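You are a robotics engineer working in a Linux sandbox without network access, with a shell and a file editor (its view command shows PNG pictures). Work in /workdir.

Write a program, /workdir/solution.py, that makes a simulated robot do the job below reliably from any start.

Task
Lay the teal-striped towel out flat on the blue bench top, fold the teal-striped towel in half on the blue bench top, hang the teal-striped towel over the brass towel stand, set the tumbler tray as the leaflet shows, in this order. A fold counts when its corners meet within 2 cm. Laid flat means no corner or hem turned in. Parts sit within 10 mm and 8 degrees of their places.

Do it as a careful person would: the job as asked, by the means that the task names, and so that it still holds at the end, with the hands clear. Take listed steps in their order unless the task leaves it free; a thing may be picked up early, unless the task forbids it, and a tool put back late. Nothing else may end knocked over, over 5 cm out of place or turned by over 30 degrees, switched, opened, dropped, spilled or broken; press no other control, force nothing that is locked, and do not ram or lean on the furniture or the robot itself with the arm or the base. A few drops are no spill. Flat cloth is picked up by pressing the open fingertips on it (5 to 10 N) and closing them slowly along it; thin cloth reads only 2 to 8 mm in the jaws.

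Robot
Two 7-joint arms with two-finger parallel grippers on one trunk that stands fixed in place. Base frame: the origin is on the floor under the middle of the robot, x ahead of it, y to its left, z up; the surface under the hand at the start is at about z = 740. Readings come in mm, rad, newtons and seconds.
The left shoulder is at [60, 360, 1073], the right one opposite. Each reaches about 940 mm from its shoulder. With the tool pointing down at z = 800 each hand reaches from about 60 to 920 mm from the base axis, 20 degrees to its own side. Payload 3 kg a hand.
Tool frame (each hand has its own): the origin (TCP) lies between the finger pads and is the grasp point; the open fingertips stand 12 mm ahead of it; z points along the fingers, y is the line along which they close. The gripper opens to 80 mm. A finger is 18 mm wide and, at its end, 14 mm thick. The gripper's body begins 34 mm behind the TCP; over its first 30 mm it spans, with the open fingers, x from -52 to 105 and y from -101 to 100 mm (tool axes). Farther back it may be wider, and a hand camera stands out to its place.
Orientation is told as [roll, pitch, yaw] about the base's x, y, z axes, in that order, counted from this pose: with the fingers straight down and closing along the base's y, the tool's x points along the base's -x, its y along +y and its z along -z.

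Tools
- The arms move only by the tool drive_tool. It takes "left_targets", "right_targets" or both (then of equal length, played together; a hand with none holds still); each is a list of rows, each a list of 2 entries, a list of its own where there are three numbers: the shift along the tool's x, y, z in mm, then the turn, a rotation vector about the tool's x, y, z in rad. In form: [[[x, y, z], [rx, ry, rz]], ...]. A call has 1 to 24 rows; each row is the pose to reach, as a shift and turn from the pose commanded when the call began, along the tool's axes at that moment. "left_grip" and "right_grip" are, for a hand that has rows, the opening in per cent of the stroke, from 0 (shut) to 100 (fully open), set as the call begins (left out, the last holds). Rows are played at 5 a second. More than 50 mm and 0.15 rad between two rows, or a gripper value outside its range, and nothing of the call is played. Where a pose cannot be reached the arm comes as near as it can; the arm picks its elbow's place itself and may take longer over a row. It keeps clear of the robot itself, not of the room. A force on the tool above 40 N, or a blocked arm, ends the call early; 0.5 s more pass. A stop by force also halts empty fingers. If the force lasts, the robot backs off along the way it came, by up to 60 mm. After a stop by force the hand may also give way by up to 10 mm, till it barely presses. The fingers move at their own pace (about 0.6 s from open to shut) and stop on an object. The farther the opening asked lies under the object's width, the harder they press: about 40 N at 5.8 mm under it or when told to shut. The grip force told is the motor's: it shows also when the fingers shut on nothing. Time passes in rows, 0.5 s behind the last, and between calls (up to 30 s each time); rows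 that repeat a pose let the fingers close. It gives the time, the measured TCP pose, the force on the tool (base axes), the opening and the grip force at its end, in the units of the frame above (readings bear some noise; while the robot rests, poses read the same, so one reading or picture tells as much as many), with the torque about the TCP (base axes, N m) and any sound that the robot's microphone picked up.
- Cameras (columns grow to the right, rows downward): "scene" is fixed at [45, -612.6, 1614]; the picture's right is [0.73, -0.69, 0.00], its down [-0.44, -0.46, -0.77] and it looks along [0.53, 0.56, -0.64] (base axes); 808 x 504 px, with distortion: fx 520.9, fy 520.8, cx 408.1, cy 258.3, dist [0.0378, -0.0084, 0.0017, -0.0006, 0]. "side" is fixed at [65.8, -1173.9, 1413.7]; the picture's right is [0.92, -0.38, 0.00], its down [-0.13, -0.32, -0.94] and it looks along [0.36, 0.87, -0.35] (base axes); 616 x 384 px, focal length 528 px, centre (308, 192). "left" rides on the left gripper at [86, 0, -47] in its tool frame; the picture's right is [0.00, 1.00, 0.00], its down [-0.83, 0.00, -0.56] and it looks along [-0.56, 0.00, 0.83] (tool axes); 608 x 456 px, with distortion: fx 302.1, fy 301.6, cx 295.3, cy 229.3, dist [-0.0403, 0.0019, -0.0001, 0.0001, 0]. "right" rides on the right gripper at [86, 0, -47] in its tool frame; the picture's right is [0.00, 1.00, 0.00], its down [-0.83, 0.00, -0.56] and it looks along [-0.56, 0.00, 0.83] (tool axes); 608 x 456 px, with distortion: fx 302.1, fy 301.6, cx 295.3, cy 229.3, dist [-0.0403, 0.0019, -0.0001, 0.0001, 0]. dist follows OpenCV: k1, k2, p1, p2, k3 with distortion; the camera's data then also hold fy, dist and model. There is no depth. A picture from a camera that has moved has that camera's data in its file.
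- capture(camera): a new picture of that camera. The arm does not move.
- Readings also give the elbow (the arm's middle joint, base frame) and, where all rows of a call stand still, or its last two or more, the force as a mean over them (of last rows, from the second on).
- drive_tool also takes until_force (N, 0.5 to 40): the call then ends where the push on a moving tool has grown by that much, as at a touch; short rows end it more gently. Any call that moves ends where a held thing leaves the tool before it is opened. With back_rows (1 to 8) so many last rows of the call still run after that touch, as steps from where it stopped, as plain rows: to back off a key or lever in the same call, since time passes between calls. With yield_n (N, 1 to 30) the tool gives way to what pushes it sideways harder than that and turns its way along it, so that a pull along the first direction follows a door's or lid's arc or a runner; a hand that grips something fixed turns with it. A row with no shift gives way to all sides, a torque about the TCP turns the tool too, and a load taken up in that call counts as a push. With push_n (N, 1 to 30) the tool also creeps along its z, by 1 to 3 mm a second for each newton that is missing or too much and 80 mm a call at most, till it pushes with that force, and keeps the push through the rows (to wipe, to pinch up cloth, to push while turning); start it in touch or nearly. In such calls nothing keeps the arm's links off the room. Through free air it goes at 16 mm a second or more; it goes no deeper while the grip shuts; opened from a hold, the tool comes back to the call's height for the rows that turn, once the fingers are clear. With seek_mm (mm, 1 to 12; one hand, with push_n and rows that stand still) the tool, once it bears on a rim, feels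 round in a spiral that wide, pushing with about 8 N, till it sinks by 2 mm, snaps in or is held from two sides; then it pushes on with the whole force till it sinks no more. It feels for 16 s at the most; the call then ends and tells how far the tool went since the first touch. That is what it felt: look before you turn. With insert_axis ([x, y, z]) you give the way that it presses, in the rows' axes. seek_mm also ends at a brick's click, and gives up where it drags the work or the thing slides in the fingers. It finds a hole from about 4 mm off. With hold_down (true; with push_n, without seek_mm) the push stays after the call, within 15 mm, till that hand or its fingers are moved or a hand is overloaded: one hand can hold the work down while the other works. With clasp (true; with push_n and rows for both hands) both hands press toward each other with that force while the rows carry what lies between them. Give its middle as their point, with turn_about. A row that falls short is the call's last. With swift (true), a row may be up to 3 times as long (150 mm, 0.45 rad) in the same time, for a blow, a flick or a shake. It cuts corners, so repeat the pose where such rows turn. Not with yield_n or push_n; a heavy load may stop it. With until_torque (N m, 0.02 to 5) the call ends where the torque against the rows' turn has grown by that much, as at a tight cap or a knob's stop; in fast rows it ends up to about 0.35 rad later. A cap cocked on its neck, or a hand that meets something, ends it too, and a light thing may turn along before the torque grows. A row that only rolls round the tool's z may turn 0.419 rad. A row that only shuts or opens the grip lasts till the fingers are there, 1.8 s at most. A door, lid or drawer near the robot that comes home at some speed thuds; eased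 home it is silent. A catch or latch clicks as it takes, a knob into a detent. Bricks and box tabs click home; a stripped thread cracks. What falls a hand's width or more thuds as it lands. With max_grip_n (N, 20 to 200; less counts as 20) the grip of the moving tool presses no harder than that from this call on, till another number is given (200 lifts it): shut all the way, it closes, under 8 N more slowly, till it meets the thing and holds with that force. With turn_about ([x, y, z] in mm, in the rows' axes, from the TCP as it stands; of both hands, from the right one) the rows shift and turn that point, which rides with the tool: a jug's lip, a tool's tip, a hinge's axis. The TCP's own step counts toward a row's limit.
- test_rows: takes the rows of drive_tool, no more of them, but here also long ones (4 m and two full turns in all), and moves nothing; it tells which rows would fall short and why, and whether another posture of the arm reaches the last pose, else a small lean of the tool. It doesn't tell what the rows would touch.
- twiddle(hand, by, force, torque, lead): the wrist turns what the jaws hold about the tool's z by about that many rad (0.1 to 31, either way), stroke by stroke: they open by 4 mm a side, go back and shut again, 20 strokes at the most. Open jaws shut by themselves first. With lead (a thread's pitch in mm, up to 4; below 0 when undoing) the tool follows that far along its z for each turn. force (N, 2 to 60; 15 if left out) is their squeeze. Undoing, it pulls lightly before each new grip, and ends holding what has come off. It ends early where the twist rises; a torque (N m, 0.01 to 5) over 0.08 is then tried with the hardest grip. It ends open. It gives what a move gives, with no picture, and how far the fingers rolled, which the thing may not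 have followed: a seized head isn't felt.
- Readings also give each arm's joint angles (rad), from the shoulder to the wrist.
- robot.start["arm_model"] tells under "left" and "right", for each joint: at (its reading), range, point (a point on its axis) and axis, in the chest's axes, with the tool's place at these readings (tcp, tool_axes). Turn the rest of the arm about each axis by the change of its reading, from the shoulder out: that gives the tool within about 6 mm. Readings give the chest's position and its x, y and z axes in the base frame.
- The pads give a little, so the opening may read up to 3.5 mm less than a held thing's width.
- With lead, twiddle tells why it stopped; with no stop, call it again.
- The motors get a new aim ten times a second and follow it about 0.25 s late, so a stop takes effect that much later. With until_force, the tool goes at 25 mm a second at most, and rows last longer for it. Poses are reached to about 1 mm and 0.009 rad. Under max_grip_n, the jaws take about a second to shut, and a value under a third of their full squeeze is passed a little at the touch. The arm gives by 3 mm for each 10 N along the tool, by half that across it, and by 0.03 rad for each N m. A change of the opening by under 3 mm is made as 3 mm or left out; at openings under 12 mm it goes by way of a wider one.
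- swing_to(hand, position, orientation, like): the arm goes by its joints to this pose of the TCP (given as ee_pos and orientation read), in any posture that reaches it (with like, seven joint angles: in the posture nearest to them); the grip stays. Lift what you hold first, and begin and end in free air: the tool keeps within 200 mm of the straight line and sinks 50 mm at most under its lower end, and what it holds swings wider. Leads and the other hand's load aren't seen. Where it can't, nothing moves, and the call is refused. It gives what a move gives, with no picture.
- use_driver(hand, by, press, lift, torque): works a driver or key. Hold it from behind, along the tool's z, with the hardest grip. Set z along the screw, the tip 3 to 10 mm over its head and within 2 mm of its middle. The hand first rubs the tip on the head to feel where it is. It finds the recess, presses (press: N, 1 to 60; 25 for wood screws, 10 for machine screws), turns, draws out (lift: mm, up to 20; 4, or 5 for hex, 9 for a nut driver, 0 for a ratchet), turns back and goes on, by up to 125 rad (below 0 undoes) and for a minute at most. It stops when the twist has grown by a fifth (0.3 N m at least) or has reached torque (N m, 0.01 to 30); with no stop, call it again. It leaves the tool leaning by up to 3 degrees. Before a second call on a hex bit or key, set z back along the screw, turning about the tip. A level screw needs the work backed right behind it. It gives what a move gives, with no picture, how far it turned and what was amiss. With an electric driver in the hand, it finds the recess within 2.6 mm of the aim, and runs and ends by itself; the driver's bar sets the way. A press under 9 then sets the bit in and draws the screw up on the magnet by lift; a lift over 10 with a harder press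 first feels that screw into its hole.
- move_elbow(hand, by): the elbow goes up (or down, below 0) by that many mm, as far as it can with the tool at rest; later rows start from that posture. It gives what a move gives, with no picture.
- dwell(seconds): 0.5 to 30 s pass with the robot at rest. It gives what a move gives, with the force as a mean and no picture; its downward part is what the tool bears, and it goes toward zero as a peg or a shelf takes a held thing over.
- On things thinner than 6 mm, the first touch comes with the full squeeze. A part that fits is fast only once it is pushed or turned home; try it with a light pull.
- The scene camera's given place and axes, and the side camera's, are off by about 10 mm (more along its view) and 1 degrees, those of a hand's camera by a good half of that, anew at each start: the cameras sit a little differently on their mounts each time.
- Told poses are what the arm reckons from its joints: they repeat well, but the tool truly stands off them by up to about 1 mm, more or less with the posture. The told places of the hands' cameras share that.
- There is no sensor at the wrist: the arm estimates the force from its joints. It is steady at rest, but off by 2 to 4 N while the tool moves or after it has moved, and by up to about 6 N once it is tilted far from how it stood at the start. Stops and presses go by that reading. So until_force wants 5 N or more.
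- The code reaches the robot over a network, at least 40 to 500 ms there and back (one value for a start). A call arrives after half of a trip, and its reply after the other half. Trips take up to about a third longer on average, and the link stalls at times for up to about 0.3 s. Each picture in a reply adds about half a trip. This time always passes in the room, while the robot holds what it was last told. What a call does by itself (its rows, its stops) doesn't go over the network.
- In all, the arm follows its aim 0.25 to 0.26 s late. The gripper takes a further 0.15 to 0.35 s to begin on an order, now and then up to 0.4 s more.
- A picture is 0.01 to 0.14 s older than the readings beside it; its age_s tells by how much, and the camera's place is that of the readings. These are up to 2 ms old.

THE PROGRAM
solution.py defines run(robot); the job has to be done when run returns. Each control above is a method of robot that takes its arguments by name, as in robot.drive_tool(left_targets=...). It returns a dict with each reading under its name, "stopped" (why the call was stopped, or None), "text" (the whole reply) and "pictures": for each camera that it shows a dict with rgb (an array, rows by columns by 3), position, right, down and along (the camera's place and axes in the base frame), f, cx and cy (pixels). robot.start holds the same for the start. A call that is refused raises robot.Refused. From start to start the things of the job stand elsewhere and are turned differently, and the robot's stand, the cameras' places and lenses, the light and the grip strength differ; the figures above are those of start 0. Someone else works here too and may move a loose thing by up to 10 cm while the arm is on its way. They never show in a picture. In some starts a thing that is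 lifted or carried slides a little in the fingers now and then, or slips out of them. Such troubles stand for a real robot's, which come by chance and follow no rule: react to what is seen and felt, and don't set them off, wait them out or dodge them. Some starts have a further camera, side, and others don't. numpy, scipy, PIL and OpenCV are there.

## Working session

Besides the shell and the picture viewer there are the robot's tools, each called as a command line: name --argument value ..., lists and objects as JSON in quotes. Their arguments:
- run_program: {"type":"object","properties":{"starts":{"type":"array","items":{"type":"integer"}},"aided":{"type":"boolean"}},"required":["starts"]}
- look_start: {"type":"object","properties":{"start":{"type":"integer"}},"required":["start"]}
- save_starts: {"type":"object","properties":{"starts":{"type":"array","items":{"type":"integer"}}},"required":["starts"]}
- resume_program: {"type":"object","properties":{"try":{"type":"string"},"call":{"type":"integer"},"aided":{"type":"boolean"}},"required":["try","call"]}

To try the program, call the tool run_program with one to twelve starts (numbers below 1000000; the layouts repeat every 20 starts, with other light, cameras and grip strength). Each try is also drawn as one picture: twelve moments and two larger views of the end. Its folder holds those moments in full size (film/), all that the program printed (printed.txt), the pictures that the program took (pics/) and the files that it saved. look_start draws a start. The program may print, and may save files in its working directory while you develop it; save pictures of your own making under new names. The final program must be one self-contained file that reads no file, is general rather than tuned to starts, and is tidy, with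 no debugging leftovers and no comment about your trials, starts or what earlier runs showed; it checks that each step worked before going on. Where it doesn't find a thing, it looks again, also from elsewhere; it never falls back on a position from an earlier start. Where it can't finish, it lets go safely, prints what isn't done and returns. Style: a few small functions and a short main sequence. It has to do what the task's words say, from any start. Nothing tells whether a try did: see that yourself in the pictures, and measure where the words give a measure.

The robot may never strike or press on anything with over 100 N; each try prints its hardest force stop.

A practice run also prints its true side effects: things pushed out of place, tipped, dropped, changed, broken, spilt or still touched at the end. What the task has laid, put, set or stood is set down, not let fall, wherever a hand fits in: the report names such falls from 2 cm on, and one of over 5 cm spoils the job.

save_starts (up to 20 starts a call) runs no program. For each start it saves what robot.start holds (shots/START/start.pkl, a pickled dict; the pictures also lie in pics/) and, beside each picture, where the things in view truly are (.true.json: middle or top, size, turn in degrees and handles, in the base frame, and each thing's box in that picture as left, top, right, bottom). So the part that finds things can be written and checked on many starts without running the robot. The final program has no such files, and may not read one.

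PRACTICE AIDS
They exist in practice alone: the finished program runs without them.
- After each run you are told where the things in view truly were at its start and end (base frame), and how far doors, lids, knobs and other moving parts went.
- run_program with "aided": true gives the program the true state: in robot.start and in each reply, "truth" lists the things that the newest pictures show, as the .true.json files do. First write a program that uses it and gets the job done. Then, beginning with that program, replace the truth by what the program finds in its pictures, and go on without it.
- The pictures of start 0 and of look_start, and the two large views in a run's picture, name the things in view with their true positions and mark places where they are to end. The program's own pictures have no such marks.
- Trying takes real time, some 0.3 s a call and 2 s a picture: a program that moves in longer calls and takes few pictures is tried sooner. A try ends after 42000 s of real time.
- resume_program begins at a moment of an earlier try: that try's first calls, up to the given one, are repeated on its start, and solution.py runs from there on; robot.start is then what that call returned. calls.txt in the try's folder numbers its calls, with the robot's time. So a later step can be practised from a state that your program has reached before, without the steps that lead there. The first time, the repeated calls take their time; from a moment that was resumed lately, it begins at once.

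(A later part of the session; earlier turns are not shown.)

```bash
cd /workdir && cat src/p4.py
```

```text
# ------------------------------------------------------------ handling cloth

# A place of the towel to pinch: how it looks, the hand's yaw against the place's, the fingers'
# opening before the pinch and how far the hand moves along the place's x while they shut.
Grasp = namedtuple("Grasp", "model place turn opening drag", defaults=(36, 0))
# One hand's way as it trails the towel toward its own side: y, height and the hand's pitch.
TRAIL = [(-130, 570, -45), (130, 320, -15), (160, 100, 0)]


def both(place, along, z, gap, left=(0, 0), right=(0, 0)):
    """Poses of both hands, `gap` apart across a place's x, cameras outward, with (roll, pitch)."""
    spots = put([[along, gap / 2, z], [along, -gap / 2, z]], place)
    return np.array([[*spots[0], *left, place[2] - 90], [*spots[1], *right, place[2] + 90]])


def split(waypoints, names=HANDS):
    return dict(zip(names, np.swapaxes(waypoints, 0, 1)))


def hands(cell, names=HANDS):
    return np.array([cell.pose(hand) for hand in names])


def held(cell):
    """The place midway between the hands, and the gap between them."""
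    left, right = hands(cell)[:, :2]
    return np.array([*(left + right) / 2, wrap(bearing(left - right) - 90)]), np.linalg.norm(left - right)


def path_room(cell, waypoints, opening=20):
    paths = split(between(waypoints, 30))
    return min(cell.clearance(hand, paths[hand], opening, ["tray"]) for hand in HANDS)


def carry(cell, waypoints, step=30, **options):
    """Move both hands, which must still hold the towel afterwards."""
    touched = cell.move(split(waypoints), step=step, **options)
    if min(map(cell.width, HANDS)) < 1:
        raise Setback("the towel slipped out of the fingers")
    return touched


def approach(hand, place, turn=0, pitch=0):
    """The hand's way down to cloth that lies at a place, ending just over it."""
    height = CLOTH + 9 * abs(np.sin(np.radians(pitch)))
    tips = hand_pose(place, height, wrap(place[2] + turn, MID_YAW[hand]), pitch)
    return np.array([backed_off(tips, distance) for distance in (112, 50, 17)])


def press(cell, hand, shifts, opening, **options):
    """Keep the fingertips pressed straight down while they move by these shifts. One jolt, as
    they meet something hard, is let pass."""
    pose = cell.pose(hand)
    path = {hand: [shifted(pose, *shift) for shift in shifts]}
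    options.update(push_n=7, insert_axis=(-axes_of(pose)[2]).tolist())
    with suppress(Setback):
        return cell.move(path, opening, **options)
    cell.move(path, opening, **options)


def relocate(view, grasp, span):
    place, fit = locate([view], grasp.model, grasp.place, span, 24)
    if fit < 0.5:
        raise Setback("the towel is not where it was seen")
    return grasp._replace(place=place)


def inward(view, place):
    """The direction from a place at the towel's edge to its bulk."""
    circle = ring(40, CLOTH)
    return unit(bearing(shown([view], "cloth", circle + [*place[:2], 0]) @ circle))


def pinch(cell, hand, grasp, pitches=(0, 10, 20, 30)):
    """Pinch the cloth, after a close look at it; after a miss, farther from its edge."""
    depth = 0
    for _ in range(5):
        ways = [approach(hand, grasp.place, grasp.turn + twist, pitch) for twist in (0, 20, -20) for pitch in pitches]
        way = cell.go(hand, ways, grasp.opening, "pinch the towel", ["tray"], 12)
        view = cell.look(hand)
        expected, grasp = grasp.place, relocate(view, grasp, 30)
        dx, dy, turn = grasp.place - expected
        if np.hypot(dx, dy) < 12 and abs(turn) < 15:
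            way = shifted(way, *(depth * inward(view, grasp.place))) + [dx, dy, 0, 0, 0, turn]
            cell.move({hand: way[1:2]})
            cell.move({hand: way[2:]}, step=5, until_force=10)
            press(cell, hand, [(0, 0)], grasp.opening, hold=2)
            press(cell, hand, [grasp.drag * unit(grasp.place[2])], 0, step=6, hold=3, max_grip_n=200)
            if cell.width(hand) > 1.5:
                return cell.pinching.add(hand)
            DEBUG(cell, "missed", hand, cell.pose(hand), grasp.place)
            cell.move({hand: [backed_off(cell.pose(hand), 40)]}, grasp.opening)
            depth += 8
    raise Setback("the fingers did not catch the towel")


def slide(cell, hand, strokes, opening, z=CLOTH, turns=(0, -25, 25, -65, 65, -105, 105)):
    """Press the fingertips on something flat and draw them along the first stroke that has room."""
    def way(stroke, turn, pitch):
        downs = [shifted(approach(hand, [*spot, MID_YAW[hand]], turn, pitch), dz=z - CLOTH) for spot in stroke]
        return np.array([*downs[0], *(down[-1] for down in downs[1:]), downs[-1][0]])

    ways = [way(stroke, turn, pitch) for stroke in strokes for turn in turns for pitch in (0, 15, 30)]
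    way = cell.go(hand, ways, opening, "slide it", ["tray", "mat"], 10)
    cell.move({hand: way[1:3]})
    press(cell, hand, [(0, 0)], opening, hold=4)
    press(cell, hand, (way[3:-1] - way[2])[:, :2], opening, step=12)
    cell.move({hand: way[-1:]})


def release(cell, outward, names=HANDS):
    """Let go of corners so that they fall outward, and rise."""
    away = shifted(hands(cell, names), *(22 * outward))
    cell.move(split([away], names), 44, step=5)
    cell.pinching -= set(names)
    cell.move(split([shifted(away, dz=35)], names))


def trail(cell, hand):
    """Let the towel hang from one hand and lay it across the bench, its lowest corner first."""
    side, cell.towel = SIDE[hand], free_middle(cell)
    cell.park(OTHER[hand])
    way = [hand_pose(cell.towel[:2] + [0, side * y], BENCH + z, -90 * side, pitch) for y, z, pitch in TRAIL]
    if cell.pose(hand)[2] < BENCH + 90:
        cell.move({hand: [backed_off(cell.pose(hand), 90)]})
    cell.move({hand: cell.route(hand, way) or way[:1]}, step=30, hold=4)
    cell.move({hand: way[1:]}, step=20)


def put_down(cell, names):
    """Lower the cloth in these hands to the bench and let go of it."""
    poses = hands(cell, names)
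    poses[:, 2] = CLOTH + 28
    cell.move(split([poses], names), step=5, until_force=8)
    release(cell, -unit(0), names)


def lay_down(cell):
    """After a setback: lay what the hands still hold of the towel on the free part of the bench."""
    names = [hand for hand in HANDS if hand in cell.pinching and cell.width(hand) > 1]
    if not names:
        return
    heights = hands(cell, names)[:, 2] - BENCH
    if heights.max() > 120 and len(names) == 1:
        trail(cell, names[0])
    elif heights.max() > 120:
        cell.towel, gap = free_middle(cell), min(held(cell)[1], 300)
        cell.move(split([shifted(hands(cell), dz=max(400 - heights.min(), 0)),
                         both(cell.towel, 120, BENCH + 400, gap), both(cell.towel, -30, BENCH + 100, gap)]), step=25)
    put_down(cell, names)


# ------------------------------------------------------------ laying it flat

# The towel's own frame has x across it and y along it. Its corners by their signs:
CORNERS = NEAR_LEFT, NEAR_RIGHT, FAR_LEFT, FAR_RIGHT = (-1, 1), (-1, -1), (1, 1), (1, -1)
HALF_TOWEL = np.array([TOWEL_WIDTH, TOWEL_LENGTH]) / 2
BLUNT = 12                                 # a corner that lacks more of its tip is turned in
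# The hands' way as they lay the towel down toward the robot: x in its frame, z and their lean back.
LAY = [(185, 1030, 20), (145, 1002, 20), (20, 885, 10), (-75, 800, 0), (-103, 772, 0)]
# The opened fingers' shifts after that, which brush the edge flat: in x, inward and in z.
SWEEP = [(-25, 4, -8), (-52, 7, -10), (-28, 7, 35)]


def side_of(corner):
    return -corner[0] * corner[1]


def find_corner(view, make_model, corner, middle, span=240):
    """The best match for one corner of a towel that lies round a spot, if possible with its hem aside."""
    guess = np.array([*(middle[:2] + [0, 100 * corner[1]]), -90 * corner[1] - 12])
    for turn in (32, 80):
        match = locate([view], make_model(side_of(corner)), guess, span, turn)
        if match.score > 0.6:
            break
    return match


def slack(spots):
    """For each corner and each other one, the shift away from it that a flat towel calls for."""
    flat = np.array(CORNERS) * (HALF_TOWEL - INSET)
    spans = spots[:, None] - spots
    lengths = np.linalg.norm(spans, axis=2)
    short = np.maximum(np.linalg.norm(flat[:, None] - flat, axis=2) - lengths, 0)
    return spans * (short / np.maximum(lengths, 1))[..., None]


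def bluntness(view, place, side):
    """How much is missing from the tip of a corner that ought to be square."""
    ticks = np.arange(-18, 60, 1.5)
    points = put(patch(side, ticks, ticks), place)
    mask = (shown([view], "cloth", points) > 0.5).reshape(len(ticks), -1)
    parts = cv2.connectedComponents(cv2.morphologyEx(mask.astype(np.uint8), cv2.MORPH_CLOSE, None))[1].ravel()
    cloth = points[parts == np.bincount(parts, mask.ravel()).argmax(), :2]
    u, v = (cloth @ -unit(place[2] + turn + np.arange(-20, 21, 4)) for turn in (0, 90 * side))
    return (u.max(0) + v.max(0) - (u + v).max(0)).min()


def bench_room(cell, places, without=()):
    """How far the flat towel, at each place, keeps from the things on the bench and from its edge."""
    points = cell.obstacles(without)
    offsets = points[None, points[:, 2] < BENCH + 45, :2] - places[:, None, :2]
    local = np.stack([(offsets * unit(places[:, 2] + turn).T[:, None]).sum(-1) for turn in (0, 90)], -1)
    to_edge = put(outline(*HALF_TOWEL, 0, 2), places)[..., 0].min(1) - cell.front
    return np.minimum(box_distance(local, -HALF_TOWEL, HALF_TOWEL).min(1), to_edge)


def lay_path(cell, place, gap=434):
    """The left hand leans away from the rail, the right one from its own shoulder, as far as needed."""
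    left, right = both(place, LAY[-1][0], 0, gap)[:, :2]
    left_pitch = np.interp(cell.places["stand"][1] - left[1], [75, 92, 112, 132], [45, 35, 20, 0])
    right_pitch = np.interp(np.linalg.norm(right - SHOULDER["right"][:2]), [250, 320], [30, 0])
    return [both(place, along, z, gap, (lean, left_pitch), (-lean, right_pitch)) for along, z, lean in LAY]


def sweep_path(poses):
    return [np.array([shifted(poses[0], dx, -inward, dz), shifted(poses[1], dx, inward, dz)]) for dx, inward, dz in SWEEP]


def plan_flat(cell, lift):
    """The place to lay the towel, between the stand and the other things. After a lift by its
    diagonal, the end next to the stand must leave room for a hand."""
    def path(place):
        poses = lay_path(cell, place)
        return poses + (sweep_path(poses[-1]) if lift == "edge" else [shifted(poses[-1], -22, 0, dz) for dz in (0, 35)])
    beside = cell.places["stand"][1] - TOWEL_LENGTH / 2
    places = lattice(cell.front + np.arange(170, 275, 10), beside - np.arange(50, 150, 5), [0])
    cramp = np.linalg.norm(places[:, :2] - [130, 220] - SHOULDER["right"][:2], axis=1)
    merit = (0.5 * np.minimum(bench_room(cell, places), 25) + np.minimum(bench_room(cell, places, ["tray"]), 15)
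             + 0.2 * np.minimum(cramp, 290) - 0.05 * places[:, 0] - 0.05 * abs(places[:, 1] - beside + 90)
             - (lift == "diagonal") * 5 * np.maximum(places[:, 1] - beside + 85, 0))
    return choose(places[np.argsort(-merit)], lambda place: path_room(cell, path(place)),
                  lambda place: cell.reaches(split(path(place))), "lay the towel out", enough=8)


def bare_right_corner(cell, spot):
    """The grasp at the towel's right corner, which is drawn out if pleats lie on it."""
    for tries_left in (2, 1, 0):
        view = peek(cell, "right", spot)
        place, fit = find_corner(view, tip_model, NEAR_RIGHT, spot[:2] + [0, 140], 160)
        if fit < 0.5:
            raise Setback("the towel's second corner does not show")
        tip = put(patch(-1, [18], [1]), place)[0, :2]
        spot = np.maximum(tip + 45 * unit(place[2] + 90), [cell.front + 12, -np.inf])
        if not tries_left or score([view], [stripe_cue(-1, (20, 28, 36, 44))], place) > 0.25:
            return Grasp(tip_model(-1), place, 0)
        slide(cell, "right", [(tip, spot)], 0, turns=place[2] - MID_YAW["right"] + np.array([-90, -65, 90, 0]))


def take_near_edge(cell, view, middle):
    """Pinch the left corner and draw it aside, out of the right hand's way; pinch the right corner."""
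    left, right = (find_corner(view, tip_model, corner, middle) for corner in (NEAR_LEFT, NEAR_RIGHT))
    if left.score < 0.5:
        raise Setback("no corner of the towel shows")
    pinch(cell, "left", Grasp(tip_model(1), left.place, 0))
    y = cell.places["stand"][1] - 145
    apart = right.score > 0.6 and np.linalg.norm((right.place - left.place)[:2]) > 60
    other = right.place if apart else np.array([cell.front + 100, y - 300])
    x = max(left.place[0], 340, other[0] + np.sqrt(max(250 ** 2 - (y - other[1]) ** 2, 0)))
    cell.move({"left": [backed_off(cell.pose("left"), 40), hand_pose([x, y], BENCH + 90, -90)]}, step=25)
    pinch(cell, "right", bare_right_corner(cell, other))


def spread(cell, place):
    """Lift the towel by the two ends in the hands, stretch it and lay it down at a place."""
    clear = np.array([backed_off(pose, 60) for pose in hands(cell)])
    start = np.clip(clear, [380, -np.inf, BENCH + 280] + 3 * [-np.inf], [680, cell.places["stand"][1] - 150] + 4 * [np.inf])
    carry(cell, [clear, start, both(place, 100, BENCH + 380, np.clip(held(cell)[1], 250, 390))])
    taut = carry(cell, [both(place, 100, BENCH + 380, 442)], step=5, until_force=10)
    if held(cell)[1] < 400:
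        raise Setback("the hands hold too short a piece of the towel")
    path = lay_path(cell, place, held(cell)[1] - 10 * taut - 4)
    carry(cell, path[:1], hold=2)
    carry(cell, path[1:], step=20)


def sweep_off(cell):
    """Let go of an edge that was pinched from its far side, and would stay turned in."""
    poses = hands(cell)
    *brush, up = sweep_path(poses)
    cell.move(split([poses]), max(map(cell.width, HANDS)) + 12, hold=2)
    cell.pinching.clear()
    cell.move(split(brush), step=6)
    cell.move(split([up]), 44)


def end_grasp(place, turn=0):
    return Grasp(end_model(), place, turn, 44)


def take_any_end(cell, view):
    """Pinch whatever sticks out of the heap; tells with which hand."""
    for place, fit in search([view], end_model(), bench_spots(cell)[::3], range(0, 360, 20), 4):
        hand = "left" if place[1] > 60 else "right"
        if fit > 0.5:
            with suppress(Setback):
                cell.park(OTHER[hand])
                pinch(cell, hand, end_grasp(place, wrap(place[2], MID_YAW[hand], 180) - place[2]))
                return hand
    raise Setback("no end of the towel could be taken")


def take_lowest_corner(cell, hand):
    """Trail the towel from the other hand, and pinch the corner that hung lowest."""
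    trail(cell, OTHER[hand])
    guess = np.array([*(cell.towel[:2] + [0, 110 * SIDE[hand]]), -90 * SIDE[hand]])
    place, fit = locate([peek(cell, hand, guess)], end_model(), guess, 150, 60)
    if fit < 0.5:
        raise Setback("the towel's end does not show")
    pinch(cell, hand, end_grasp(place))


def take_diagonal(cell, view):
    """Get two opposite corners of any heap into the hands. Spread by them, the towel bares a long edge."""
    hand = take_any_end(cell, view)
    take_lowest_corner(cell, OTHER[hand])
    put_down(cell, [hand])
    take_lowest_corner(cell, hand)


def stripe_shown(view, place, side):
    """How many pixels show of the broad stripe that begins near a corner."""
    parts = cv2.connectedComponents((view.maps["teal"] > 0.5).astype(np.uint8))[1]
    columns, rows = np.clip(view.pixels(put(patch(side, range(56, 84, 3)), place)), 0, np.flip(parts.shape) - 1).astype(int).T
    return max((np.sum(parts == part) for part in set(parts[rows, columns]) - {0}), default=0)


def find_long_edge(cell, view):
    """The left and right grasp at a long edge with an open corner, if there is one. The more of
    a corner's broad stripe shows, the less lies on top of it."""
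    edges = []
    for side, ahead in itertools.product((1, -1), (-90, 90)):
        for place, fit in search([view], corner_model(side, 2.2), bench_spots(cell), ahead + np.arange(-54, 55, 6), 2):
            guess = put([[TOWEL_LENGTH - 2 * INSET - 10, 0, place[2] + 180]], place)[0]
            corner, end = (locate([view], model, guess, 120, 48) for model in (corner_model(-side, 2.2), end_model()))
            cloth = shown([view], "cloth", rod([*place[:2], CLOTH], [*end.place[:2], CLOTH], 30)).mean()
            DEBUG(cell, "edge", side, place, "%.2f %.2f %.2f %.2f" % (fit, corner.score, end.score, cloth), stripe_shown(view, place, side), stripe_shown(view, corner.place, -side))
            if min(fit, end.score, cloth) > 0.55:
                square = corner.score > 0.7
                second = Grasp(tip_model(-side), corner.place, 0) if square else end_grasp(end.place)
                stripes = stripe_shown(view, place, side) + square * stripe_shown(view, corner.place, -side)
                edges.append((stripes, [Grasp(tip_model(side), place, 0), second][::-np.sign(ahead)]))
    return max(edges, key=lambda edge: edge[0])[1] if edges else None


def untuck(cell, spots, index, size):
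    """Stroke the towel inward beside a corner that is turned under, so that it rolls out, and back."""
    inward = unit(cell.towel[2] + bearing(-np.array(CORNERS[index])))
    tip = spots[index ^ 1] + spots[index ^ 2] - spots[index ^ 3] - INSET * np.sqrt(2) * inward
    starts = [tip + (1.5 * size + extra) * inward for extra in (38, 60, 90)]
    slide(cell, HANDS[index % 2], [(start, start + (1.5 * size + 15) * inward, start) for start in starts], 0)


def smooth(cell, hand, spot, pull):
    """Draw a corner outward until the ridge behind it is gone."""
    shift = pull * (1 + 6 / np.linalg.norm(pull))
    shift[0] = max(shift[0], cell.front + 15 - spot[0])
    slide(cell, hand, [(spot - inside * unit(bearing(pull)), spot - inside * unit(bearing(pull)) + shift)
                       for inside in (0, 15, 30)], 0)


def slide_clear(cell, place):
    """Draw the flat towel off what it lies on, as far as the stand allows; tells whether it did."""
    shifts = lattice(range(-20, 21, 5), range(0, 81, 5), [0])
    room = bench_room(cell, place + shifts)
    free = bench_room(cell, place + shifts, set(cell.bodies) - {"stand"}) > 6
    best = np.argmax(np.minimum(room, 6) - 0.05 * np.linalg.norm(shifts, axis=1) + 100 * free)
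    needed = bench_room(cell, place[None])[0] < min(-4, room[best] - 12)
    if needed:
        spots = put([[0, along, 0] for along in (215, 190, 160)], place)[:, :2]
        slide(cell, "left", [(spot, spot + shifts[best, :2]) for spot in spots], 70)
    return needed


def touch_up(cell, view, places):
    """Tells whether an outspread towel lies quite flat and free; if not, mends its worst flaw."""
    spots = places[:, :2]
    cell.towel = np.array([*spots.mean(0), bearing(np.array(CORNERS)[:, 1] @ spots) - 90])
    short = np.linalg.norm(slack(spots), axis=2)
    pulls = slack(spots)[range(4), short.argmax(1)]
    blunt = np.array([bluntness(view, place, side_of(corner)) for place, corner in zip(places, CORNERS)])
    DEBUG(cell, 'blunt', blunt)
    overhang = cell.front + INSET - 2 - spots[:2, 0]
    if overhang.max() > 0:
        worst = overhang.argmax()
        return smooth(cell, HANDS[worst], spots[worst + 2], np.array([overhang[worst] + 12, 0]))
    worst = blunt.argmax()
    if blunt[worst] > BLUNT:
        return untuck(cell, spots, worst, max(blunt[worst], short[worst].max()))
    if short.max() < 10:
        return not slide_clear(cell, cell.towel)
    room = np.linalg.norm(cell.obstacles(["tray"])[:, None, :2] - spots - pulls, axis=2).min(0)
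    merit = short.sum(1) + np.minimum(room, 50) - [0, 0, 5, 5] - 1000 * (short.max(1) < 10)
    worst = merit.argmax()
    return smooth(cell, HANDS[worst % 2], spots[worst], pulls[worst])


def flat_step(cell):
    """Tells whether the towel lies flat; if not, does the next thing toward that."""
    view = overview(cell, cell.towel)
    places, fits = map(np.array, zip(*(find_corner(view, corner_model, corner, cell.towel) for corner in CORNERS)))
    short = np.linalg.norm(slack(places[:, :2]), axis=2).max()
    DEBUG(cell, 'flat', np.round(fits, 2).tolist(), np.linalg.norm(slack(places[:, :2]), axis=2).max(1), places[:, :2].ravel())
    if fits.min() > 0.45 and short < (90 if cell.touch_ups < 6 else 10):
        cell.touch_ups += 1
        with suppress(OutOfReach):
            return touch_up(cell, view, places)
    edge = cell.lifts[-2:] != ["edge", "edge"] and find_long_edge(cell, view)
    lift = "edge" if edge else "diagonal" if cell.lifts or cell.setbacks > 1 else "first"
    place, cell.touch_ups = plan_flat(cell, lift), 0
    if lift == "first":
        take_near_edge(cell, view, cell.towel)
    cell.lifts.append(lift)
    if lift == "diagonal":
        take_diagonal(cell, view)
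    for hand, grasp in zip(HANDS, edge or ()):
        pinch(cell, hand, grasp)
    cell.towel = place
    spread(cell, place)
    return sweep_off(cell) if edge else release(cell, -unit(0))
```

```bash
cd /workdir && cat src/p5.py src/p7.py src/dev.py src/t_job.py
```

```text
# ---------------------------------------------------------------- folding it

HEM_GAP = TOWEL_WIDTH - 2 * INSET
# The hands' way as they lift the hem: the shares of their shift and turn, least x, z, the share of their lean.
TURN = [(0, 0.1, 400, 850, 0.7), (0.1, 0.3, 430, 910, 0), (0.6, 0.6, 430, 1170, 0), (1, 1, 430, 1235, 0)]
# The hands' way (x from the lower hem, z) as they lay the towel away from the robot and fold it back.
FOLD = [(-45, 1235), (-40, 1212), (50, 1186), (100, 1146), (280, 980)]
FOLD_BACK = [(215, 930), (115, 860)]
FOLD_END = [(56, 800), (32, 774)]
GIVE_WAY = np.array([6, 20, 45, -18, 0, 0])  # the left hand leans out of the right arm's way


def find_hem(cell):
    """The grasps at the two corners of the flat towel's right hem."""
    guess = put([[0, -160, 0]], cell.towel)[0]
    view = overview(cell, guess, 420)
    near, far = (find_corner(view, corner_model, corner, guess, 200) for corner in (NEAR_RIGHT, FAR_RIGHT))
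    if min(near.score, far.score) < 0.45 or abs(np.linalg.norm(near.place[:2] - far.place[:2]) - HEM_GAP) > 30:
        raise Setback("the towel's hem was not found")
    yaw = bearing(far.place - near.place)
    cell.towel = np.array([*(near.place + far.place)[:2] / 2 + (HALF_TOWEL[1] - INSET) * unit(yaw + 90), yaw])
    return Grasp(corner_model(-1), near.place, -90, drag=16), Grasp(corner_model(1), far.place, 90)


def hem_shift(cell, near, far):
    """The least slide of the towel that gives both hands room at its hem; None if it needs none."""
    def room(shift):
        left, right = approach("left", near.place + shift, near.turn), approach("right", far.place + shift, far.turn, 10)
        return min(cell.clearance("left", [*left, left[-1] + GIVE_WAY], near.opening, ["tray"]),
                   cell.clearance("right", right, far.opening, ["tray"]))
    back = np.linspace(0, np.clip(near.place[0] - cell.front - 15, 0, 120), 9)
    shifts = lattice(-back, range(0, 221, 20), [0])
    rooms = np.array([room(shift) for shift in shifts])
    best = np.argmax(np.minimum(rooms, 25) - 0.02 * np.linalg.norm(shifts, axis=1))
    return shifts[best, :2] if rooms[0] < min(12, rooms[best] - 5) else None


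def turn_path(cell, place):
    """Lift the towel by its hem and turn it until the hem faces the robot."""
    start, end = held(cell)[0], np.array([*put([[FOLD[0][0], 0, 0]], place)[0, :2], place[2]])
    leans = hands(cell)[:, 3:5]
    waypoints = []
    for moved, turned, least_x, z, lean in TURN:
        middle = start + (end - start) * [moved, moved, turned]
        middle[0] = max(middle[0], least_x)
        waypoints.append(both(middle, 0, z, HEM_GAP - 12, *leans * lean))
    return waypoints + fold_path(place)[:1]


def fold_path(place, steps=FOLD):
    return [both(place, along, z, HEM_GAP - 5) for along, z in steps]


def plan_fold(cell):
    """The place for the middle of the lower hem, with room to pinch the crease later."""
    def path(place):
        return fold_path(place, FOLD + FOLD_BACK + [(10, BENCH + 30), (220, BENCH + 20)])
    places = lattice(max(cell.front + 30, 280) + np.arange(0, 81, 20),
                     cell.places["stand"][1] - np.array([295, 275, 315, 335]), [0])
    return choose(places, lambda place: path_room(cell, path(place), 66),
                  lambda place: cell.reaches(split(turn_path(cell, place) + fold_path(place))), "fold the towel")


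def hem_corners(views, hem, span):
    """The grasps at the left and right corner of a hem that faces the robot, each from its own view."""
    guesses = put([[INSET, HEM_GAP / 2, hem[2]], [INSET, -HEM_GAP / 2, hem[2]]], hem)
    return [relocate(view, Grasp(corner_model(side), guess, 90 * side), span)
            for view, side, guess in zip(views, (-1, 1), guesses)]


def spots_of(grasps):
    return np.array([grasp.place[:2] for grasp in grasps])


def hem_place(grasps):
    left, right = spots_of(grasps)
    yaw = bearing(left - right) - 90
    return np.array([*((left + right) / 2 - INSET * unit(yaw)), yaw])


def lay_lower_half(cell):
    """Lay the lower half of the held towel down, anew if its hem is not straight; gives its corners."""
    for _ in range(3):
        hem = plan_fold(cell)
        carry(cell, turn_path(cell, hem), hold=4)
        carry(cell, fold_path(hem), step=42)
        cell.raise_elbow("left")
        carry(cell, fold_path(hem, FOLD_BACK), step=20)
        views = [cell.look(hand) for hand in HANDS]
        with suppress(Setback):
            lower = hem_corners(views, hem, 60)
            blunt = [bluntness(view, grasp.place, side) for view, grasp, side in zip(views, lower, (-1, 1))]
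            gap = np.linalg.norm(np.subtract(*spots_of(lower)))
            DEBUG(cell, "lower", hem, hem_place(lower), np.array(blunt), gap.round())
            if max(blunt) < BLUNT and abs(gap - HEM_GAP) < 15:
                return lower
    raise Setback("a corner of the hem stays turned in")


def fold_over(cell):
    """Fold the held hem onto the other; take it up again as long as the corners do not meet."""
    for _ in range(3):
        lower = lay_lower_half(cell)
        cell.towel = hem = hem_place(lower)
        path = fold_path(hem, FOLD_END)
        carry(cell, path, step=15)
        release(cell, -unit(hem[2]))
        DEBUG(cell, "released", cell.picture("left") is None, cell.picture("right") is None)
        view = overview(cell, put([[100, 0, 0]], hem)[0], 380)
        upper = hem_corners([view, view], hem, 40)
        DEBUG(cell, "fold error", (spots_of(upper) - spots_of(lower)).ravel(), hem)
        if np.linalg.norm(spots_of(upper) - spots_of(lower), axis=1).max() < 16:
            return True
        for hand, grasp in zip(HANDS, upper):
            pinch(cell, hand, grasp)
    raise Setback("the corners of the fold do not meet")


def fold_step(cell):
    """Tells whether the flat towel has been folded hem to hem; does the next thing toward that."""
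    near, far = find_hem(cell)
    shift = hem_shift(cell, near, far)
    if shift is not None:
        spot = put([[0, -110, 0]], cell.towel)[0, :2]
        slide(cell, "left", [(spot, spot + shift)], 70)
        cell.towel = cell.towel + [*shift, 0]
        return False
    pinch(cell, "left", near, (0, 10))
    cell.move({"left": [cell.pose("left") + GIVE_WAY]})
    pinch(cell, "right", far, (10, 0, 20))
    return fold_over(cell)


# ---------------------------------------------------------------- hanging it

# The cloth's way over the rail: how far on its near side (-y), z, and the share of the left hand's lean.
DRAPE = [(140, 1180, 0), (-25, 1180, 0), (-16, 1018, 0.15), (20, 1006, 0.4), (48, 976, 0.75), (54, 938, 1)]
RIGHT_ROLL = 75


def drape_path(cell, gap, lean):
    """Poses in which the cloth leaves both hands' fingertips along one line. At a far stand
    the hands lean away from the robot, for reach."""
    stand = cell.places["stand"]
    far = ramp(stand[0], 560, 710)
    place = stand - [*(15 * far * unit(stand[2])), 90]
    waypoints = []
    for along, z, share in DRAPE:
        poses = both(place, along, z, gap, (-lean * share, far * (20 - 10 * share)), (RIGHT_ROLL, 0))
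        poses[1, 5] -= 20 * far
        waypoints.append(np.array([backed_off(pose, 20) for pose in poses]))
    return waypoints


def hang_path(cell, lean):
    """Lift the towel by its crease, turn it along the rail, drape it and draw back."""
    start, gap = held(cell)
    drape = drape_path(cell, gap - 4, lean)
    lift = both(start, -30, 950, gap - 2)
    end = np.array([*drape[0][:, :2].mean(0), -90])
    turn = [both(start + (end - start) * [1, moved, turned], -20, z, gap - 4, *drape[0][:, 3:5] * turned)
            for moved, turned, z in ((0.2, 0.3, 1100), (0.5, 0.65, 1170))]
    return [lift] + turn + drape + [np.array([backed_off(pose, 70) for pose in drape[-1]])]


def hangs(cell):
    """Whether the towel covers the rail and none of it lies on the bench beside the stand."""
    stand = cell.places["stand"]
    view = overview(cell, stand, 560)
    on, off = lattice(range(-100, 101, 20), [0], [RAIL + 10]), lattice(range(-120, 121, 20), (-130, -90, 90), [CLOTH])
    DEBUG(cell, "hangs %.2f" % score([view], [("cloth", on, off)], stand))
    return score([view], [("cloth", on, off)], stand) > 0.7


def hang_step(cell):
    """Take the folded towel by its crease, drape it over the rail and tell whether it hangs there."""
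    view = overview(cell, put([[100, 0, 0]], cell.towel)[0], 380 + 40 * min(cell.setbacks, 2))
    cell.towel = hem = hem_place(hem_corners([view, view], cell.towel, 120))
    for hand, side in zip(HANDS, (1, -1)):
        place = put([[TOWEL_LENGTH / 2 - CREASE_INSET, side * HEM_GAP / 2, hem[2] + 180]], hem)[0]
        pinch(cell, hand, relocate(view, Grasp(crease_model(side), place, 90 * side, 66, 26), 40))
    paths = [hang_path(cell, lean) for lean in (32, 42, 24)]
    path = choose(paths, lambda path: np.inf, lambda path: cell.reaches(split(path)), "hang the towel")
    carry(cell, path[:4], hold=3)
    carry(cell, path[4:5], step=20, hold=4)
    carry(cell, path[5:-1], step=20)
    cell.move(split(path[-2:-1]), 40, hold=4)
    cell.pinching.clear()
    cell.move(split(path[-1:]), step=15)
    return hangs(cell)


# -------------------------------------------------------------------- the job

def put_back(cell):
    """After a setback: set down what the right hand still holds, or note where it fell."""
    pose = cell.pose("right")
    cell.note(cell.load, pose[[0, 1, 5]])
    cell.load = None
    if cell.width("right") > 2:
        cell.move({"right": [shifted(pose, dz=BENCH - pose[2])]}, step=5, until_force=6)


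def let_go(cell):
    with suppress(Setback):
        put_back(cell) if cell.load else lay_down(cell)
    for hand in HANDS:
        if cell.pose(hand)[2] < HOVER - 40 or hand in cell.pinching:
            with suppress(Setback):
                open_and_rise(cell, min(cell.width(hand) + 22, 80), hand)
    cell.pinching.clear()


def persist(cell, step, *args, tries=10, setbacks=5):
    """Repeat a step until it tells that its work is done."""
    reason, most = "it kept coming out wrong", cell.setbacks + setbacks
    for _ in range(tries):
        try:
            if step(cell, *args):
                return
        except Setback as setback:
            FAILED(cell, setback)
            reason, cell.setbacks = setback, cell.setbacks + 1
            let_go(cell)
            if cell.setbacks >= most:
                break
    raise Setback(reason)


def towel_steps(cell):
    """If a later step spoils the towel's shape, all three begin anew."""
    persist(cell, flat_step, tries=20)
    CHECKPOINT(cell, "flat")
    persist(cell, fold_step, setbacks=3)
    CHECKPOINT(cell, "fold")
    persist(cell, hang_step, tries=3)
    CHECKPOINT(cell, "hang")
    return True


def set_tray(cell):
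    """A mat in each ring, the green glass on the left one and the brown glass on the right."""
    persist(cell, mat_step, -1, [])
    persist(cell, mat_step, 1, [-1])
    cell.bodies["rack"] = put(rack_shape(()), cell.places["rack"])
    for colour, side in (("green", 1), ("brown", -1), ("green", 1)):
        persist(cell, glass_step, colour, side)


def run(robot):
    cell = Cell(robot)
    to_do = ["lay the towel flat, fold it and hang it", "set the tumbler tray"]
    try:
        persist(cell, survey)
        CHECKPOINT(cell, "survey")
        persist(cell, towel_steps, tries=3, setbacks=30)
        to_do.pop(0)
        cell.park("left")
        set_tray(cell)
        to_do.pop(0)
        if not hangs(cell):
            to_do.append("hang the towel")
            raise Setback("it has slid off the rail")
        print("The job is done.")
    except Setback as reason:
        let_go(cell)
        print("Not done: %s (%s)." % ("; ".join(to_do), reason))


# ---- dev
import time, pickle, traceback
np.set_printoptions(precision=0, suppress=True, linewidth=200)
LOG = open('log.txt', 'w')
def say(cell, *a):
    print('[%5.1f]' % cell.state['time_s'], *a, file=LOG, flush=True)
def tell(cell, *a):
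    say(cell, *a); print('[%5.1f]' % cell.state['time_s'], *a)
DEBUG = say
def truth(cell, rep):
    for t in rep.get('truth') or []:
        if 'own_corners' in t: say(cell, 'TRUTH', t['own_corners'], t['lies_open'], t['top_z'])
def snap(cell, *cams):
    for c in cams:
        if c == 'side' and 'side' not in cell.cams: c = 'scene'
        truth(cell, cell.robot.capture(camera=c))
def traced(name, before=(), after=(), show=True):
    f = globals()[name]
    def g(cell, *a, **k):
        snap(cell, *before); t = time.process_time()
        r = f(cell, *a, **k)
        if show: say(cell, name, *[x for x in a if isinstance(x, str)], '' if r is None or isinstance(r, (View, dict)) else r, 'L', cell.pose('left'), cell.width('left'), 'R', cell.pose('right'), cell.width('right'), 'cpu %.1f' % (time.process_time() - t))
        snap(cell, *[a[0] if c == 'hand' else c for c in after])
        return r
    globals()[name] = g
_locate = locate
def locate(views, model, guess, span, turn=0):
    m = _locate(views, model, guess, span, turn); print('    locate', model.material, np.array(guess), span, '->', np.array2string(m.place, precision=1), '%.2f' % m.score, file=LOG, flush=True); return m
def dump(cell, tag, **extra):
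    pickle.dump(dict(mounts=cell.mounts, tints=cell.tints, places=cell.places, bodies=cell.bodies, front=cell.front, towel=cell.towel, shapes=cell.shapes, **extra), open(tag + '.pkl', 'wb'))
    say(cell, 'CHECKPOINT', tag)
class Spy:
    def __init__(self, robot): self._r = robot; self.start = robot.start; self.Refused = robot.Refused
    def __getattr__(self, n):
        f = getattr(self._r, n)
        def g(**k):
            r = f(**k)
            if n == 'test_rows' and 'short' in r['text']: print('    no reach:', r['text'][:260].replace('\n', ' '), file=LOG, flush=True)
            if n == 'drive_tool' and (r['stopped'] or 'sound' in r['text'].lower() or 'heard' in r['text'].lower()): print('    [%.1f] stop/sound:' % r['time_s'], r['stopped'], [l for l in r['text'].split('\n') if 'sound' in l.lower() or 'heard' in l.lower()], file=LOG, flush=True)
            if n in ('drive_tool', 'move_elbow', 'swing_to'):
                for h in HANDS:
                    e, t = np.array(r[h + '_elbow']) - SHOULDER[h], np.array(r[h + '_ee_pos']) - SHOULDER[h]
                    off = e[:2] @ unit(bearing(t) + 90)
                    if POSTURE[0] or abs(off) > 130 and (h + '_targets' in k or k.get('hand') == h): print('    [%.1f] posture' % r['time_s'], n[:4], h, np.array(r[h + '_ee_pos']), np.degrees(r[h + '_orientation']), 'off %.0f' % off, np.round(r[h + '_joint angles'], 1).tolist(), file=LOG, flush=True)
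            if r.get('time_s', 0) > LIMIT[0]: raise RuntimeError('dev time limit')
            return r
        return g
POSTURE, LIMIT = [0], [1300]
def make_cell(robot):
    cell = Cell(Spy(robot)); cell.cams = list(robot.start.get('pictures', {}))
    return cell
def failed(cell, e):
    tb = [f.name for f in traceback.extract_tb(e.__traceback__) if f.name != 'g']
    tell(cell, 'SETBACK', str(e)[:120], '>'.join(tb[1:])); say(cell, traceback.format_exc()); snap(cell, 'side', 'left', 'right')
_search = search
def search(views, model, spots, yaws=(0,), count=1):
    m = _search(views, model, spots, yaws, count)
    if len(yaws) == 24: print('    search', model.material, '->', np.array2string(m[0].place, precision=1), '%.2f' % m[0].score, file=LOG, flush=True)
    return m
def restore(robot, f):
    cell = make_cell(robot); d = pickle.load(open(f, 'rb')) if isinstance(f, str) else f
    for k in 'mounts tints places bodies front shapes towel'.split():
        if k in d: setattr(cell, k, d[k])
    cell.shapes.setdefault('mat', ring(MAT_RADIUS, BENCH + 6)); cell.cams = ['side']
    return cell, d
FAILED = failed
def CHECKPOINT(cell, tag):
    dump(cell, tag); snap(cell, 'side')
_init = Cell.__init__
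def _spy_init(self, robot):
    _init(self, robot if isinstance(robot, Spy) else Spy(robot)); self.cams = list(robot.start.get('pictures', {}))
Cell.__init__ = _spy_init
_run = run
def run(robot):
    try: _run(robot)
    except Exception as e:
        print(traceback.format_exc(), file=LOG, flush=True); print('CRASH', repr(e)[:150], [(f.name, f.lineno) for f in traceback.extract_tb(e.__traceback__)][-4:])
for n in 'plan_flat pinch slide trail spread put_down lay_down untuck smooth take_any_end take_near_edge hem_shift plan_fold pick_up set_down lay_mat stand_up'.split(): traced(n)
_set_tray = set_tray
def set_tray(cell):
    tell(cell, 'towel done', cell.lifts, cell.setbacks); _set_tray(cell); tell(cell, 'tray done', cell.setbacks)
```

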